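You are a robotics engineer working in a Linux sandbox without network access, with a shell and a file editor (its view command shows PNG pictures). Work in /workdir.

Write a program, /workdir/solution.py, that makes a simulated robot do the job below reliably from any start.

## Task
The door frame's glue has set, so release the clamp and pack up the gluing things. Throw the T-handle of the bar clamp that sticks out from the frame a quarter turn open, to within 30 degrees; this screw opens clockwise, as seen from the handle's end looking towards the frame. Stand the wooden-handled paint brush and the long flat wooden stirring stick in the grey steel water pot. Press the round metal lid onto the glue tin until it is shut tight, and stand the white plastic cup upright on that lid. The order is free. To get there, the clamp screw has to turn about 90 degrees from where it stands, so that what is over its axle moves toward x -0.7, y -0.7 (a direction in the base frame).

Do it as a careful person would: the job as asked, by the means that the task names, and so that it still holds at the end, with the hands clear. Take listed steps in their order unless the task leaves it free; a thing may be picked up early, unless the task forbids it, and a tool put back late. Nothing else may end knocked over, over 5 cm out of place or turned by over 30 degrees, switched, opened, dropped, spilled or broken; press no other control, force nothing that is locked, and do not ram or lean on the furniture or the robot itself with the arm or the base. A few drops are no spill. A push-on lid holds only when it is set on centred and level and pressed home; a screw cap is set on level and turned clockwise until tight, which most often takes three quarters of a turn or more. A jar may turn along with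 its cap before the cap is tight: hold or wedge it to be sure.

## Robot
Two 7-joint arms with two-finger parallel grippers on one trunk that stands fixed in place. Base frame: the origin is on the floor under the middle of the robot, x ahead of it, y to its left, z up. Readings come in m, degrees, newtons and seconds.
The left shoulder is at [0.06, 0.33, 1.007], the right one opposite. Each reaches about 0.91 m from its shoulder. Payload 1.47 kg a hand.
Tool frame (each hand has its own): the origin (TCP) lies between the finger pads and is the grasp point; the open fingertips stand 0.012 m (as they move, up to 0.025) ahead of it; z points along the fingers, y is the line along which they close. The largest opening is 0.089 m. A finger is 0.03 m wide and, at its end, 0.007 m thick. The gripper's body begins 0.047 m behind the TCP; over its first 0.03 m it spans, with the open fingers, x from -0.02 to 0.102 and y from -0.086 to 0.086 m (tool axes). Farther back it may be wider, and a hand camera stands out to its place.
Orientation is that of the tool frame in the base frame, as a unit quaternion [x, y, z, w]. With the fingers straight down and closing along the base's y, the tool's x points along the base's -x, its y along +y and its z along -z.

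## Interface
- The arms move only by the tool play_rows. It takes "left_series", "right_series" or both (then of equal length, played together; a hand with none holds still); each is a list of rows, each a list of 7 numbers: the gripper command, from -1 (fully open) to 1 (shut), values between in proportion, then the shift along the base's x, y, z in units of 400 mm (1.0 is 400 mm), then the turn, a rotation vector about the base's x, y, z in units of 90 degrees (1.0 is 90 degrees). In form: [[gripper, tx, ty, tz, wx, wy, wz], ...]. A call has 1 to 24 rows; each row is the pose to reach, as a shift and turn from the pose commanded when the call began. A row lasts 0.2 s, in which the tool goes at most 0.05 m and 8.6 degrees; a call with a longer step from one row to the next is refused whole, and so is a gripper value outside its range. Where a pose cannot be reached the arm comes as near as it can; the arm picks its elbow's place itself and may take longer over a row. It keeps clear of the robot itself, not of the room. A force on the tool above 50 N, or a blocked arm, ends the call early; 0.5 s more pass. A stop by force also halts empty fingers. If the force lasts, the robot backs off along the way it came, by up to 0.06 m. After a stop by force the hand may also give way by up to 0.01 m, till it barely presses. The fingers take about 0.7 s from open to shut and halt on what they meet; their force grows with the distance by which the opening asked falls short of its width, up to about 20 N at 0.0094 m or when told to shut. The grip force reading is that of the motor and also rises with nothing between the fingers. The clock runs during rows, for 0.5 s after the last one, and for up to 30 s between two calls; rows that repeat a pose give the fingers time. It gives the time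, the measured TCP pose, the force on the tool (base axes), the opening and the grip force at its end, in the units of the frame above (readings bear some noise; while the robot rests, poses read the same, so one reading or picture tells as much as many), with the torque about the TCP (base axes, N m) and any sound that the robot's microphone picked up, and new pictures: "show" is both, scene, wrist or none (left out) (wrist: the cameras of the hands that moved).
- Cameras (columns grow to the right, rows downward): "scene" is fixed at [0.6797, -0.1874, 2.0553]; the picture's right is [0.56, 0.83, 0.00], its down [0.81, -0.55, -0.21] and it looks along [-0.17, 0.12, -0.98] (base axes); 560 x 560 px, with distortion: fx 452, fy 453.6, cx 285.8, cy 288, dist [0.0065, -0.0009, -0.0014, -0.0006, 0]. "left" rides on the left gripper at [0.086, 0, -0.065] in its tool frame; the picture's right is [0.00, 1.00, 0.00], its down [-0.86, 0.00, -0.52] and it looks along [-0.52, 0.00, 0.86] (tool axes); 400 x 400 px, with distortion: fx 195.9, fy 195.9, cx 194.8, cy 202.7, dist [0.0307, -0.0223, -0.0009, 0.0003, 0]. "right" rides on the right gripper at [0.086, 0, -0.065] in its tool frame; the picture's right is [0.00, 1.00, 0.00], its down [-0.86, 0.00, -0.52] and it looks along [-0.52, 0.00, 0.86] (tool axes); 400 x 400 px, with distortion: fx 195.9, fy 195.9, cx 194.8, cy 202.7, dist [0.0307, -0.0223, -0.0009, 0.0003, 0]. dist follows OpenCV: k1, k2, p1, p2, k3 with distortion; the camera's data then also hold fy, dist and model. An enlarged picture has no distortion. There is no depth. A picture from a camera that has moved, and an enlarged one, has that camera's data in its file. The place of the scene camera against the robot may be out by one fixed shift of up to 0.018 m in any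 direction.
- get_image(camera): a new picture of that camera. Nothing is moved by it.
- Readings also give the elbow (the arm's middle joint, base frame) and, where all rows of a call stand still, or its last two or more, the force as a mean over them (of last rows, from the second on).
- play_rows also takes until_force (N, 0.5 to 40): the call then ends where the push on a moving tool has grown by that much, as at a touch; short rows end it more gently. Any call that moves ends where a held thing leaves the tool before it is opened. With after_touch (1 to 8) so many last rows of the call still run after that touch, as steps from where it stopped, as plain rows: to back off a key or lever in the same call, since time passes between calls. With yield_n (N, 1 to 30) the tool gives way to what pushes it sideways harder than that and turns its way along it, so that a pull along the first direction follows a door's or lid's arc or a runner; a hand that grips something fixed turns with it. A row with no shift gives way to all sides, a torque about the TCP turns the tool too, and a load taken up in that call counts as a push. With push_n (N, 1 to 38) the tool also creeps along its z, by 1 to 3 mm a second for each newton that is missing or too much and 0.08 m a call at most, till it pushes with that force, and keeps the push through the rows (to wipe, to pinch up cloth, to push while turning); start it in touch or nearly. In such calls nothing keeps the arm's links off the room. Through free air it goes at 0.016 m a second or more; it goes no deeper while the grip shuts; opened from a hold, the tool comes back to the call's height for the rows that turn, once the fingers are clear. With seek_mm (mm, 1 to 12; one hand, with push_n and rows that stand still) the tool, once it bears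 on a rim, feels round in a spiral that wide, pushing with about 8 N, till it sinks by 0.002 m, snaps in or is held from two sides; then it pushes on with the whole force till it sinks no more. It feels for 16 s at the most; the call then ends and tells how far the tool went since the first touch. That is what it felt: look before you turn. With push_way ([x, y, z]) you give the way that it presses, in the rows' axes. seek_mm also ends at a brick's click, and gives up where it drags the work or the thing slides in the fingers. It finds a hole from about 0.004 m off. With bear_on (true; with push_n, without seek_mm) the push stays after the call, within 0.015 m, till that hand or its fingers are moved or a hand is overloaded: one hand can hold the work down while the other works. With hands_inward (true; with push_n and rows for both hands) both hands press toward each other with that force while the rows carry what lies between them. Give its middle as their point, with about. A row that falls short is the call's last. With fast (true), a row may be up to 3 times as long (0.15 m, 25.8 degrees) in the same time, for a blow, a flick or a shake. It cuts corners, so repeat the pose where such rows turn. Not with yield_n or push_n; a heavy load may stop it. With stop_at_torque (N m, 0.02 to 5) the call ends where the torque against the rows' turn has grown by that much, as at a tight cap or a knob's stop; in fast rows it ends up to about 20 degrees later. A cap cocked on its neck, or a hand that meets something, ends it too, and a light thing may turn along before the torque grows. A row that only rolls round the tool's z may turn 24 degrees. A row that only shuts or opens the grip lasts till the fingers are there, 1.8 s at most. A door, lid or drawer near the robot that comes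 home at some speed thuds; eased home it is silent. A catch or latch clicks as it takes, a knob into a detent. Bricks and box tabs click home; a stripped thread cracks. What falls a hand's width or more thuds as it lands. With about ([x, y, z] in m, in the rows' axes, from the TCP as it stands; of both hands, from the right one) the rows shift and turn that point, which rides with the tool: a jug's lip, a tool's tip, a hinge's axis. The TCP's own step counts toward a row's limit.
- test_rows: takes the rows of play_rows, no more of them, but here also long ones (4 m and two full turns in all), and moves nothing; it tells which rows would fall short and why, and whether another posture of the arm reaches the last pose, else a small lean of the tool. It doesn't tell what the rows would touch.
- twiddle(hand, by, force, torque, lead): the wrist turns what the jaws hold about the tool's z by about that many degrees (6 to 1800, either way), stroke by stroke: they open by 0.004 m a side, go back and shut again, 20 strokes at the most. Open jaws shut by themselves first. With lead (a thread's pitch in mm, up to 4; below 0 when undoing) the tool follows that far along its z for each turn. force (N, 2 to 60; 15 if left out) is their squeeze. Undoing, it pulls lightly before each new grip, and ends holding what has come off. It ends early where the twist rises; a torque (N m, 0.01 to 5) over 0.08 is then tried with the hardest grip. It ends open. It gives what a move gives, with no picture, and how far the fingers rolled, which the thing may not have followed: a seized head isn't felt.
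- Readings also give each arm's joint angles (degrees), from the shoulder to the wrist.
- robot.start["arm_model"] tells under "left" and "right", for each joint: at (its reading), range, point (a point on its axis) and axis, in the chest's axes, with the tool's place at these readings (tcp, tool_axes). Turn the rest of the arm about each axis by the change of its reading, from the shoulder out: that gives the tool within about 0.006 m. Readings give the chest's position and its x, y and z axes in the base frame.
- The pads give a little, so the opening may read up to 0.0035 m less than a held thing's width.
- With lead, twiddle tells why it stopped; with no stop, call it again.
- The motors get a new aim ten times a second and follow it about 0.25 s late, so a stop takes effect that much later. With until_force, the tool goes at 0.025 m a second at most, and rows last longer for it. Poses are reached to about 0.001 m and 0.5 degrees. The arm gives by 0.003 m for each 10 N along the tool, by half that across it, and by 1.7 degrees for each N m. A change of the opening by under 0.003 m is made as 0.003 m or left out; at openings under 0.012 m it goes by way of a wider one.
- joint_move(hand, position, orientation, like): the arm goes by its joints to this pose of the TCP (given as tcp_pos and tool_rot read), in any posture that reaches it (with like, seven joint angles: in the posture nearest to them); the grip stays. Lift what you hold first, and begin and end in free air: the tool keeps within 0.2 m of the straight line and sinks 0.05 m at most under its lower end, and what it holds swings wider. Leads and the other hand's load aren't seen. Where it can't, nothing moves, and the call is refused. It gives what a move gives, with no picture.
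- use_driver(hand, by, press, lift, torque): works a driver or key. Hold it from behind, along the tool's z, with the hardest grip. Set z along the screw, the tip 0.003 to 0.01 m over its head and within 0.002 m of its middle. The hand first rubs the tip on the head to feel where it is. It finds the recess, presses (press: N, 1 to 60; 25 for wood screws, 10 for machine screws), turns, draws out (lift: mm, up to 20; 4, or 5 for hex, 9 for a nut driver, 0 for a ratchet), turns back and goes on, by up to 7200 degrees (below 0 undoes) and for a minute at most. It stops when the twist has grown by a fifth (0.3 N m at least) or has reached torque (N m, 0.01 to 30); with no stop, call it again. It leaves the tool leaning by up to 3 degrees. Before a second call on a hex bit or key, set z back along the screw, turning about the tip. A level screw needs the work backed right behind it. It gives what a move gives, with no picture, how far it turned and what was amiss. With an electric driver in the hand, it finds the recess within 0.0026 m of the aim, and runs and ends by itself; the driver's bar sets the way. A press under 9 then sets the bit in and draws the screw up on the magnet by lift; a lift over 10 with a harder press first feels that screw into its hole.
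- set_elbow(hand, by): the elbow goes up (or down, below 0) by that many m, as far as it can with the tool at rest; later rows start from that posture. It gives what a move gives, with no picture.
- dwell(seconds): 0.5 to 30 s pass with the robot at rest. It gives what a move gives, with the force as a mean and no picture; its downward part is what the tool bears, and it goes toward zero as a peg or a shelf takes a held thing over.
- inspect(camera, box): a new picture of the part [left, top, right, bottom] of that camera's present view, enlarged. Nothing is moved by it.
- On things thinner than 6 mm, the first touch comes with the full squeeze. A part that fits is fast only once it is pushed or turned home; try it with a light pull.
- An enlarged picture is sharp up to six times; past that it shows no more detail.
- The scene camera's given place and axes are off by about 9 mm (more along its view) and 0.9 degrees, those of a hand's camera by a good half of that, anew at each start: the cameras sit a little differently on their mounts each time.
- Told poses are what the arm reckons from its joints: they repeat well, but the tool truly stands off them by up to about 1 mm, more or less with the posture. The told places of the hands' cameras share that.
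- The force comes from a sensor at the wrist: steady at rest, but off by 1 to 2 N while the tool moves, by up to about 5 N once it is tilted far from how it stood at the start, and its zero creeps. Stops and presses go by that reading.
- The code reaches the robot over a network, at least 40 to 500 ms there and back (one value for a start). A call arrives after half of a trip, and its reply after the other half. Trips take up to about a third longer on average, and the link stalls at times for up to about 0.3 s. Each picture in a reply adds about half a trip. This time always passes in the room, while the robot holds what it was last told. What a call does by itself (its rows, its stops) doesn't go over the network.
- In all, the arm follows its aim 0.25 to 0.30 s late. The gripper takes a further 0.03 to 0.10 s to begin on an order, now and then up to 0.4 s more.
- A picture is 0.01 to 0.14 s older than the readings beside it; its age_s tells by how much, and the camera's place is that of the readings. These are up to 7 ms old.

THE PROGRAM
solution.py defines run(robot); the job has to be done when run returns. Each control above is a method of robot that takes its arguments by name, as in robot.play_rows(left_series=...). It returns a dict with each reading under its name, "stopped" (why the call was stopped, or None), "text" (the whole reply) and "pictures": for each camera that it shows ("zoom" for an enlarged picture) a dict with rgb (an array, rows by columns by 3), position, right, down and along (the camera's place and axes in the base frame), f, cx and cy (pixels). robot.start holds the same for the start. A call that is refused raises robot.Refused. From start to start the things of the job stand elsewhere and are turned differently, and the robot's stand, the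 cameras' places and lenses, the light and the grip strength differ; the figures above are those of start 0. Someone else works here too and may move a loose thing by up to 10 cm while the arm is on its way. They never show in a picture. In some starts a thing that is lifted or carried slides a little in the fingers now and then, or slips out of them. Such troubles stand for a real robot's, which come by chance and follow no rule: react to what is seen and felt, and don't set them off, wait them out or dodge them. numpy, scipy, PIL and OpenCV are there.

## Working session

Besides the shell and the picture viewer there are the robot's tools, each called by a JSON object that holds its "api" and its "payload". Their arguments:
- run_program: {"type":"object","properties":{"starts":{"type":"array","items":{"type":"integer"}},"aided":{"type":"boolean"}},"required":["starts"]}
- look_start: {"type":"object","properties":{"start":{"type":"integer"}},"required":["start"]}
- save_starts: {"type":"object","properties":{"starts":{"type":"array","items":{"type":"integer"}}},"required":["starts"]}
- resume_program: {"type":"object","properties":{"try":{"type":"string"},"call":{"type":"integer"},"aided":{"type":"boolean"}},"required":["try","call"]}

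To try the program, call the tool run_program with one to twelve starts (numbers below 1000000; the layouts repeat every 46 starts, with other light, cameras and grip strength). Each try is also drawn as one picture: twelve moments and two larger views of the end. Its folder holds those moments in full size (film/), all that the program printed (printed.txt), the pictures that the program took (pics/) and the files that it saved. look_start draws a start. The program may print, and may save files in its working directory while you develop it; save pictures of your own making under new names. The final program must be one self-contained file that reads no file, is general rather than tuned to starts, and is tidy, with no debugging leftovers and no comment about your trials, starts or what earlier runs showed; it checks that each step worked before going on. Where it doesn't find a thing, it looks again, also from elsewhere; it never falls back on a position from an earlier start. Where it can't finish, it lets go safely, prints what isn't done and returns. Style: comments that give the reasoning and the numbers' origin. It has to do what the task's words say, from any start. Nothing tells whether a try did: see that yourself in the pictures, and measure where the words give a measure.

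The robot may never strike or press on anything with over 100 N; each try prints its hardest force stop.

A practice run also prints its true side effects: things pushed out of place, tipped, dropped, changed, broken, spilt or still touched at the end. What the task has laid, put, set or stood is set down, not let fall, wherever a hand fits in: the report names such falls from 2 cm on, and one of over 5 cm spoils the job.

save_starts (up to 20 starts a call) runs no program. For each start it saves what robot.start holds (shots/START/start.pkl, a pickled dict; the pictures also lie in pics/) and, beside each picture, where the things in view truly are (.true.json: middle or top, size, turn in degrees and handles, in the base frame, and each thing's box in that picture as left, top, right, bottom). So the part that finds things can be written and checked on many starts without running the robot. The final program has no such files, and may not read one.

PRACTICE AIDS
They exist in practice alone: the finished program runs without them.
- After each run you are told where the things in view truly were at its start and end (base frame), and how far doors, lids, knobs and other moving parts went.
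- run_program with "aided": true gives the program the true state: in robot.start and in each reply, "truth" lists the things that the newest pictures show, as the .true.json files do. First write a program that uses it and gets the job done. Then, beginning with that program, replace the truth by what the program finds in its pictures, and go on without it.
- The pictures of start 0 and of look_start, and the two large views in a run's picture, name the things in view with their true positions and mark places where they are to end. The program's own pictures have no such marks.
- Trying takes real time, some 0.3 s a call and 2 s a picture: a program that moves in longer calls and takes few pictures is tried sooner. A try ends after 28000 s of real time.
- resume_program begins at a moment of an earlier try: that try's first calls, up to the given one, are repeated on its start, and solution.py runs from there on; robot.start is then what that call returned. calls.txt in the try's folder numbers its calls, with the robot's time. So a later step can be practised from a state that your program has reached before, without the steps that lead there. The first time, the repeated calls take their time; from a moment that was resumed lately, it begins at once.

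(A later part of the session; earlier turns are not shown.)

```bash
cd /workdir && wc -l src/*.py dev/*.py && cat src/a_head.py
```

```text
   145 src/a_head.py
   205 src/b_plan.py
   109 src/c_arm.py
   240 src/d1_see.py
   206 src/d2_eyes.py
   587 src/e_job.py
    58 dev/base.py
     7 dev/build.py
    35 dev/common.py
    11 dev/data.py
    26 dev/ex1.py
    21 dev/ex10.py
    23 dev/ex2.py
    37 dev/ex3.py
    23 dev/ex4.py
    20 dev/ex5.py
    18 dev/ex6.py
    12 dev/ex7.py
    39 dev/ex8.py
    23 dev/ex9.py
    49 dev/eyes_truth.py
    49 dev/fake.py
    17 dev/lib.py
     8 dev/show.py
    28 dev/spy.py
    37 dev/t_cal.py
    10 dev/t_fr.py
    27 dev/t_hand.py
    12 dev/t_kin.py
    33 dev/t_more.py
    11 dev/t_ov.py
    25 dev/t_prof.py
    28 dev/t_rest.py
    31 dev/t_scene.py
    16 dev/t_w.py
    33 dev/why.py
  2259 total
"""Release the bar clamp and pack up the gluing things.

The job is done in this order: clamp, lid, cup, brush, stick.  Brush and stick come last because
they stand tall in the pot and would be in the way of the other work.

Each step looks for its things, plans with a model of the arms and the room, looks again from
close by just before it touches anything, and checks the outcome.  A step that goes wrong is
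begun again from a fresh look.  Lengths are in metres, angles in degrees, forces in newtons.
"""
from dataclasses import dataclass, field, replace
from functools import lru_cache
from itertools import product

import cv2
import numpy as np
from scipy.optimize import least_squares
from scipy.spatial.transform import Rotation

# Sizes of the workplace and its things, measured in rectified pictures and by touch.
BENCH = 0.800           # height of the bench top
FRAME = 0.843           # height of the door frame's upper face
STILE_WIDTH = 0.139     # the frame's member that lies along the bench's edge
BENCH_MARGIN = 0.012    # by this much the bench reaches past the stile
AXLE = 0.824            # height of the clamp screw
BAR_HALF, BAR_RADIUS = 0.077, 0.0065        # the T-handle's cross bar
TIN_TOP, TIN_RADIUS = 0.938, 0.059
LID_THICK, LID_RADIUS = 0.007, 0.055
LID_SHUT = TIN_TOP + 0.004                  # the lid's upper face when it is pressed home
CUP_HEIGHT, CUP_RADIUS = 0.075, 0.038
POT_TOP, POT_FLOOR, POT_RADIUS = 0.895, 0.805, 0.036

# The gripper.  Its fingers swing on links, so the tips advance as they shut.
FULL_OPEN = 0.089
TIP_BY_OPENING = ([0.0, 0.02, 0.03, 0.045, 0.06, 0.07, 0.08, 0.089],
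                  [0.0242, 0.0253, 0.025, 0.0238, 0.0211, 0.0189, 0.0158, 0.0124])
FINGER_HALF = 0.015     # half a finger's width
CAMERA_PLACE = np.array([0.086, 0.0, -0.065])       # in the tool frame
CAMERA_LEAN = 31.2      # the hand camera looks this far off the tool's z, toward the fingers

UP = np.array([0.0, 0.0, 1.0])


class Trouble(Exception):
    """Something did not go as planned; the step has to begin again from a new look."""


class NoRoute(Trouble):
    """The arm cannot get there.  Nothing has touched anything."""


# ---------------------------------------------------------------------------------- geometry

def unit(vector):
    return vector / np.linalg.norm(vector, axis=-1, keepdims=True)


def flat(azimuth):
    """The level unit vector that points at this azimuth."""
    return np.array([np.cos(np.radians(azimuth)), np.sin(np.radians(azimuth)), 0.0])


def bearing(vector):
    return float(np.degrees(np.arctan2(vector[1], vector[0])))


def wrap(angle):
    return (angle + 180.0) % 360.0 - 180.0


def at_height(place, height):
    return np.array([place[0], place[1], height])


def apart(first, second):
    """Distance of two places as seen from above."""
    return float(np.hypot(first[0] - second[0], first[1] - second[1]))


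def turn(rotation_vector):
    return Rotation.from_rotvec(rotation_vector, degrees=True).as_matrix()


def pose(place, axes):
    """A 4 x 4 transform; stacks of places and axes give a stack of them."""
    result = np.zeros(np.shape(place)[:-1] + (4, 4))
    result[..., :3, :3], result[..., :3, 3], result[..., 3, 3] = axes, place, 1.0
    return result


def apply(transform, points):
    """Carry points (n x 3) by a transform, or by each of a stack of transforms."""
    return points @ np.swapaxes(transform[..., :3, :3], -1, -2) + transform[..., None, :3, 3]


def shifted(transform, shift):
    return pose(transform[:3, 3] + shift, transform[:3, :3])


def backed(transform, distance):
    """The tool's pose drawn back along its fingers."""
    return shifted(transform, -distance * transform[:3, 2])


def hand_pose(place, azimuth, tilt, roll=0.0):
    """Fingers tilted from straight down toward the azimuth; with no roll the camera leads."""
    ahead, tilt = flat(azimuth), np.radians(tilt)
    x = ahead * np.cos(tilt) + UP * np.sin(tilt)
    z = ahead * np.sin(tilt) - UP * np.cos(tilt)
    return pose(place, np.column_stack([x, np.cross(z, x), z]) @ turn(roll * UP))


def tip_ahead(opening):
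    return float(np.interp(opening, *TIP_BY_OPENING))


def between(start, end, step, angle):
    """Evenly spaced poses from start (left out) to end; both may be stacks of poses."""
    shift = end[..., :3, 3] - start[..., :3, 3]
    swing = Rotation.from_matrix(end[..., :3, :3] @ np.swapaxes(start[..., :3, :3], -1, -2))
    swing = swing.as_rotvec(degrees=True)
    count = max(np.linalg.norm(shift, axis=-1).max() / step,
                np.linalg.norm(swing, axis=-1).max() / angle)
    shares = np.linspace(0.0, 1.0, int(count) + 2)[1:]
    return [pose(start[..., :3, 3] + share * shift, turn(share * swing) @ start[..., :3, :3])
            for share in shares]


@dataclass
class Thing:
    """Where a thing was last seen: the middle of its upper face, and the way that it points."""
    place: np.ndarray
    azimuth: float = 0.0

    @property
    def along(self):
        return flat(self.azimuth)

    @property
    def across(self):
        """The level direction to its left."""
        return flat(self.azimuth + 90.0)

    @property
    def pose(self):
        return pose(self.place, turn(self.azimuth * UP))
```

```bash
cd /workdir && cat src/b_plan.py src/c_arm.py
```

```text
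# ------------------------------------------------------------------------- models for planning

@dataclass
class Solid:
    """An upright prism from the floor to its top; in plan, a rectangle grown by a radius."""
    centre: np.ndarray
    top: float
    radius: float = 0.0
    azimuth: float = 0.0
    halves: tuple = (0.0, 0.0)

    def distance(self, points):
        x, y = points[..., 0] - self.centre[0], points[..., 1] - self.centre[1]
        cos, sin, _ = flat(self.azimuth)
        along = np.maximum(np.abs(x * cos + y * sin) - self.halves[0], 0.0)
        across = np.maximum(np.abs(y * cos - x * sin) - self.halves[1], 0.0)
        side = np.maximum(np.hypot(along, across) - self.radius, 0.0)
        return np.hypot(side, np.maximum(points[..., 2] - self.top, 0.0))


NO_LOAD = np.zeros((0, 4))
# Balls (x, y, z, radius in the tool frame) that cover the gripper's body, camera and flange.
HAND_BALLS = np.array([
    [0, 0, -0.067, 0.022], [0, 0.03, -0.067, 0.022], [0, -0.03, -0.067, 0.022],
    [0, 0.02, -0.115, 0.038], [0, -0.02, -0.115, 0.038], [-0.03, 0, -0.1, 0.032],
    [0.085, 0, -0.076, 0.028], [0.055, 0, -0.1, 0.028],
    [0, 0, -0.165, 0.042], [0, 0, -0.21, 0.042], [0, 0, -0.25, 0.048]])


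def finger_balls(opening):
    """Balls that cover both fingers, from the tips back to the knuckles."""
    tip, pad = tip_ahead(opening), opening / 2
    one = np.array([[0.009, pad + 0.004, tip - 0.006, 0.007], [-0.009, pad + 0.004, tip - 0.006, 0.007],
                    [0, pad + 0.006, tip - 0.025, 0.015], [0, pad + 0.018, tip - 0.048, 0.017],
                    [0, 0.041 + 0.32 * opening, -0.047, 0.018]])
    return np.vstack([one, one * [1, -1, 1, 1]])


class Chain:
    """One arm's kinematics, from the model that the robot tells.  Works on stacks of postures."""
    LEVER = 0.25        # a turn of the tool weighs as much as its shift at about the hand's length

    def __init__(self, start, side):
        model = start["arm_model"][side]
        chest = pose(np.array(start["chest position"]), np.array(start["chest axes"]).T)
        self.told_at = np.array(model["at"])
        self.low, self.high = np.array(model["range"]).T
        self.points = apply(chest, np.array(model["point"]))
        self.axes = unit(np.array(model["axis"]) @ chest[:3, :3].T)
        self.tool = chest @ pose(np.array(model["tcp"]), np.array(model["tool_axes"]).T)
        self.shoulder = self.points[0]

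    def forward(self, posture):
        """The tool's pose, and each joint's place and axis."""
        change = np.radians(posture - self.told_at)[..., None, None]
        axes, shift = np.eye(3) + 0 * change[..., 0, :, :], 0 * posture[..., :3]
        joint_places, joint_axes = [], []
        for joint, (point, axis) in enumerate(zip(self.points, self.axes)):
            joint_places.append(axes @ point + shift)
            joint_axes.append(axes @ axis)
            cross, angle = np.cross(np.eye(3), axis), change[..., joint, :, :]
            axes = axes @ (np.eye(3) + np.sin(angle) * cross + (1 - np.cos(angle)) * (cross @ cross))
            shift = joint_places[-1] - axes @ point
        return pose(shift, axes) @ self.tool, np.stack(joint_places, -2), np.stack(joint_axes, -2)

    def solve(self, posture, goal, rounds, pull):
        """Damped least squares toward the goal poses; gives the postures and what they miss by.

        Like the robot's own controller it takes the least joint motion, with a pull that
        untwists the upper arm (third joint) and so keeps the elbow up.
        """
        for count in range(rounds + 1):
            tool, places, axes = self.forward(posture)
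            swing = Rotation.from_matrix(goal[:, :3, :3] @ np.swapaxes(tool[:, :3, :3], 1, 2))
            miss = np.hstack([goal[:, :3, 3] - tool[:, :3, 3], self.LEVER * swing.as_rotvec()])
            if count == rounds:
                return posture, np.linalg.norm(miss, axis=1)
            rates = np.concatenate([np.cross(axes, tool[:, None, :3, 3] - places), self.LEVER * axes], 2)
            wish = np.zeros_like(posture)
            wish[:, 2] = -pull * np.radians(posture[:, 2]) * (count < rounds - 2)
            miss -= np.einsum("nj,njk->nk", wish, rates)
            normal = np.swapaxes(rates, 1, 2) @ rates + 1e-4 * np.eye(6)
            step = np.degrees(wish + (rates @ np.linalg.solve(normal, miss[..., None]))[..., 0])
            posture = posture + step / np.maximum(np.abs(step).max(1, keepdims=True) / 25.0, 1.0)

    def postures_for(self, goals):
        """Elbow-up postures that reach the poses, with the index of the pose that each is for."""
        wrists = np.array([[0, 70], [0, -50], [90, 70], [-90, 70], [175, 70]])      # joints 5 and 6
        index = np.repeat(np.arange(len(goals)), len(wrists))
        goals = goals[index]
        outward = goals[:, :3, 3] - self.LEVER * goals[:, :3, 2] - self.shoulder
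        seeds = np.tile([0.0, 10.0, 0.0, 70.0, 0.0, 0.0, 0.0], (len(goals), 1))
        seeds[:, 0] = np.degrees(np.arctan2(outward[:, 1], outward[:, 0])) * self.axes[0, 2]
        seeds[:, 4:6] = np.tile(wrists, (len(goals) // len(wrists), 1))
        postures, miss = self.solve(seeds, goals, 24, 0.3)
        postures = wrap(postures)
        good = np.flatnonzero((miss < 0.001) & (self.leeway(postures) > 5.0))
        # Several seeds end in the same posture: keep one of each.
        kinds = np.column_stack([index[good], np.round(postures[good] / 20.0)])
        good = good[np.unique(kinds, axis=0, return_index=True)[1]]
        return postures[good], index[good]

    def leeway(self, posture):
        """Degrees to the nearest joint limit.  The elbow is straight at 23; 33 counts as a limit."""
        margin = np.minimum(posture - self.low, self.high - posture).min(-1)
        return np.minimum(margin, posture[..., 3] - 33.0)

    def clearance(self, posture, solids, opening, load=NO_LOAD, touched=()):
        """The narrowest gap between the moving arm and the room, or its own trunk and upper arm.

        Fingers and load may meet the solids that are named as touched.
        """
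        tool, places, axes = self.forward(posture)
        elbow, wrist = places[..., 3:4, :], places[..., 5:6, :]
        forearm = unit(axes[..., 4:5, :] * np.sum(axes[..., 4:5, :] * (elbow - wrist), -1, keepdims=True))
        links = np.concatenate([elbow, wrist + forearm * np.array([[0.08], [0.16], [0.24], [0.31]]),
                                wrist + axes[..., 5:6, :] * np.array([[0.04], [-0.04]])], -2)
        balls = np.vstack([HAND_BALLS, finger_balls(opening), load])
        centres = np.concatenate([links, apply(tool, balls[:, :3])], -2)
        radii = np.concatenate([[0.07, 0.06, 0.06, 0.06, 0.06, 0.05, 0.05], balls[:, 3]])
        hand, fingers = links.shape[-2], links.shape[-2] + len(HAND_BALLS)
        gap = np.full(posture.shape[:-1], 1.0)
        for name, solid in solids.items():
            end = fingers if name in touched else None
            gap = np.minimum(gap, (solid.distance(centres[..., :end, :]) - radii[:end]).min(-1))
        trunk = Solid(self.shoulder, self.shoulder[2], 0.01)
        gap = np.minimum(gap, (trunk.distance(centres[..., 1:, :]) - radii[1:]).min(-1) - 0.075)
        for share in (0.35, 0.7, 1.0):
            middle = self.shoulder + share * (elbow - self.shoulder)
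            own = np.linalg.norm(centres[..., hand:, :] - middle, axis=-1) - radii[hand:]
            gap = np.minimum(gap, own.min(-1) - 0.08)
        return gap


@dataclass
class Way:
    """One way to do a piece of work: tool poses that are joined by straight moves."""
    poses: list
    cost: float = 0.0
    load: np.ndarray = field(default_factory=lambda: NO_LOAD)     # balls in the tool frame
    note: object = None             # whatever the step needs to know about this way
    arm: object = None              # filled in by the planner, like the posture at the first pose
    posture: np.ndarray = None


def rate_ways(arm, ways, solids, opening, touched=(), posture=None):
    """The ways that this arm can go, cheapest first; each pays for tight gaps and joint limits.

    All ways have the same number of poses and the same load.  With a posture given they all begin
    from it, else from any posture that reaches their first pose.
    """
    chain, paths = arm.chain, np.array([way.poses for way in ways])
    if posture is None:
        starts, index = chain.postures_for(paths[:, 0])
    else:
        starts, index = np.tile(posture, (len(ways), 1)), np.arange(len(ways))
    now, gap, leeway = starts, np.ones(len(starts)), np.full(len(starts), 90.0)
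    haste = np.zeros(len(starts))
    path = [paths[:, 0]]
    for leg in range(1, paths.shape[1]):
        path += between(paths[:, leg - 1], paths[:, leg], 0.03, 12.0)
    for goals in path:
        if not len(index):
            return []
        new, miss = chain.solve(now, goals[index], 3, 0.02)
        haste = np.maximum(haste, np.abs(new - now).max(1))
        leeway = np.minimum(leeway, chain.leeway(new))
        gap = np.minimum(gap, chain.clearance(new, solids, opening, ways[0].load, touched))
        # A joint that has to swing over 30 degrees in one short step is at a singular posture.
        good = (miss < 0.002) & (leeway > 5.0) & (gap > 0.003) & (haste < 30.0)
        starts, index, now = starts[good], index[good], new[good]
        gap, leeway, haste = gap[good], leeway[good], haste[good]
    costs = (4.0 * np.maximum(1 - gap / 0.04, 0) ** 2 + 3.0 * np.maximum(1 - leeway / 35.0, 0) ** 2
             + np.maximum(haste / 15.0 - 1, 0) + np.abs(starts - arm.posture).sum(1) / 600.0)
    rated = [replace(ways[i], cost=ways[i].cost + cost, arm=arm, posture=start)
             for i, cost, start in zip(index, costs, starts)]
    return sorted(rated, key=lambda way: way.cost)


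def joint_route(arm, goal, solids):
    """Postures that lead to the goal on straight joint moves, well clear of the room.

    The direct move is tried first, then detours with the shoulder, elbow and wrist bent otherwise.
    """
    chain, start, chance = arm.chain, arm.posture, np.random.default_rng(0)
    ends = chain.clearance(np.array([start, goal]), solids, arm.opening, arm.load)
    shares = np.linspace(0.0, 1.0, 13)[1:, None]
    for spread, count in ((0.0, 1), (0.5, 60), (1.0, 120), (1.6, 200)):
        bend = spread * (chance.normal(size=(count, 2, 7)) * [15, 15, 0, 20, 15, 25, 15] + [0, -20, 0, 0, 0, 0, 0])
        along = np.sort(chance.uniform(-0.3, 1.3, size=(count, 2, 1)).clip(0, 1), axis=1)
        vias = (start + along * (goal - start) + bend).clip(chain.low + 8, chain.high - 25)
        routes = np.concatenate([np.tile(start, (count, 1, 1)), vias, np.tile(goal, (count, 1, 1))], 1)
        if not spread:
            routes = np.array([[start, (2 * start + goal) / 3, (start + 2 * goal) / 3, goal]])
        samples = (routes[:, :-1, None] + shares * np.diff(routes, axis=1)[:, :, None]).reshape(count, -1, 7)
        # 4 cm are asked for; near its ends a route need only be as clear as the ends themselves.
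        off = [np.abs(samples - end).max(-1) for end in (start, goal)]
        asked = np.minimum(0.04, np.minimum(*(gap - 0.003 + 0.001 * far for gap, far in zip(ends, off))))
        clear = (chain.clearance(samples, solids, arm.opening, arm.load) >= asked).all(1)
        if clear.any():
            lengths = np.linalg.norm(np.diff(routes[clear], axis=1), axis=2).sum(1)
            return list(routes[clear][lengths.argmin(), 1:]) if spread else [goal]
    return None


# ------------------------------------------------------------------------------ moving an arm

class Arm:
    """One arm: its newest readings, and moves that raise Trouble unless they go as told."""

    def __init__(self, robot, side):
        self.robot, self.side, self.chain = robot, side, Chain(robot.start, side)
        self.read(robot.start)
        self.aim, self.opening = self.pose, FULL_OPEN      # what was last commanded
        self.load = NO_LOAD
        self.parked = False

    def read(self, reply):
        def reading(name):
            return np.array(reply[f"{self.side}_{name}"])
        self.pose = pose(reading("tcp_pos"), Rotation.from_quat(reading("tool_rot")).as_matrix())
        self.posture, self.force = reading("joint angles"), reading("ft_force")
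        self.width, self.text = float(reading("gripper_width")), reply["text"]

    @property
    def place(self):
        return self.pose[:3, 3]

    def holds(self):
        """Whether something keeps the fingers from shutting as far as they were told."""
        return self.width > self.opening + 0.0025

    def rows(self, poses):
        """Poses as the robot's rows: shifts in units of 0.4 m and turns in units of 90 degrees."""
        poses = np.array(poses)
        shifts = (poses[:, :3, 3] - self.aim[:3, 3]) / 0.4
        turns = Rotation.from_matrix(poses[:, :3, :3] @ self.aim[:3, :3].T).as_rotvec(degrees=True) / 90
        grip = np.full(len(poses), 1.0 - 2.0 * self.opening / FULL_OPEN)
        return {f"{self.side}_series": np.column_stack([grip, shifts, turns]).tolist()}

    def play(self, poses, **options):
        """Play the poses, 24 to a call.  Tells whether a touch that was asked for ended them."""
        self.parked = False
        for first in range(0, len(poses), 24):
            chunk = poses[first:first + 24]
            reply = self.robot.play_rows(**self.rows(chunk), **options)
            self.read(reply)
            self.aim = chunk[-1]
            short = "out of reach" in self.text
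            if reply["stopped"] or short:
                self.aim = self.pose        # the robot goes on from where it got
                if "as much as was asked" in (reply["stopped"] or ""):
                    return True
                raise Trouble(f"{self.side} arm: {reply['stopped'] or 'a pose was out of reach'}")
        return False

    def path(self, goals, step):
        poses = [self.aim]
        for goal in goals:
            poses += between(poses[-1], goal, step, 7.5)
        return poses[1:]

    def can_go(self, goals):
        """The robot's own word on whether it reaches these poses, one after the other."""
        self.aim = self.pose
        return not goals or "fall short" not in self.robot.test_rows(**self.rows(goals))["text"]

    def move(self, *goals, step=0.04):
        """Straight moves through free air.  There the reading is the truer place to start from."""
        self.aim = self.pose
        self.play(self.path(goals, step) + [goals[-1]])

    def push(self, *goals, step=0.005):
        """Slow moves in contact, where the arm gives and its aim lies beyond the reading."""
        self.play(self.path(goals, step) + [goals[-1]] * 2)

    def feel(self, goal, force, step=0.004):
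        """Creep toward the goal; tells whether the tool met something on the way."""
        self.aim = self.pose
        return self.play(self.path([goal], step), until_force=force)

    def grip(self, opening):
        """Set the fingers; the second row gives them time to settle."""
        self.opening = opening
        self.play([self.aim] * 2)

    def swing(self, posture, goal):
        """A joint move to the posture.  It is cut into pieces, so that it follows the planned line."""
        start = self.posture
        pieces = int(np.abs(posture - start)[:6].max() / 65.0) + 1
        for piece in range(1, pieces + 1):
            like = start + (posture - start) * piece / pieces
            target = goal if piece == pieces and goal is not None else self.chain.forward(like)[0]
            try:
                reply = self.robot.joint_move(
                    hand=self.side, position=target[:3, 3].tolist(), like=like.tolist(),
                    orientation=Rotation.from_matrix(target[:3, :3]).as_quat().tolist())
            except self.robot.Refused as refusal:
                raise NoRoute(f"{self.side} arm: {refusal}") from None
            self.read(reply)
            self.aim, self.parked = self.pose, False
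            if reply["stopped"]:
                raise Trouble(f"{self.side} arm: {reply['stopped']}")

    def travel(self, posture, solids, goal=None):
        """Go to the posture (and exactly to the tool pose, if one is given) around the solids."""
        route = joint_route(self, posture, solids)
        if route is None:
            raise NoRoute(f"no clear route for the {self.side} arm")
        for via in route[:-1]:
            self.swing(via, None)
        self.swing(posture, goal)
```

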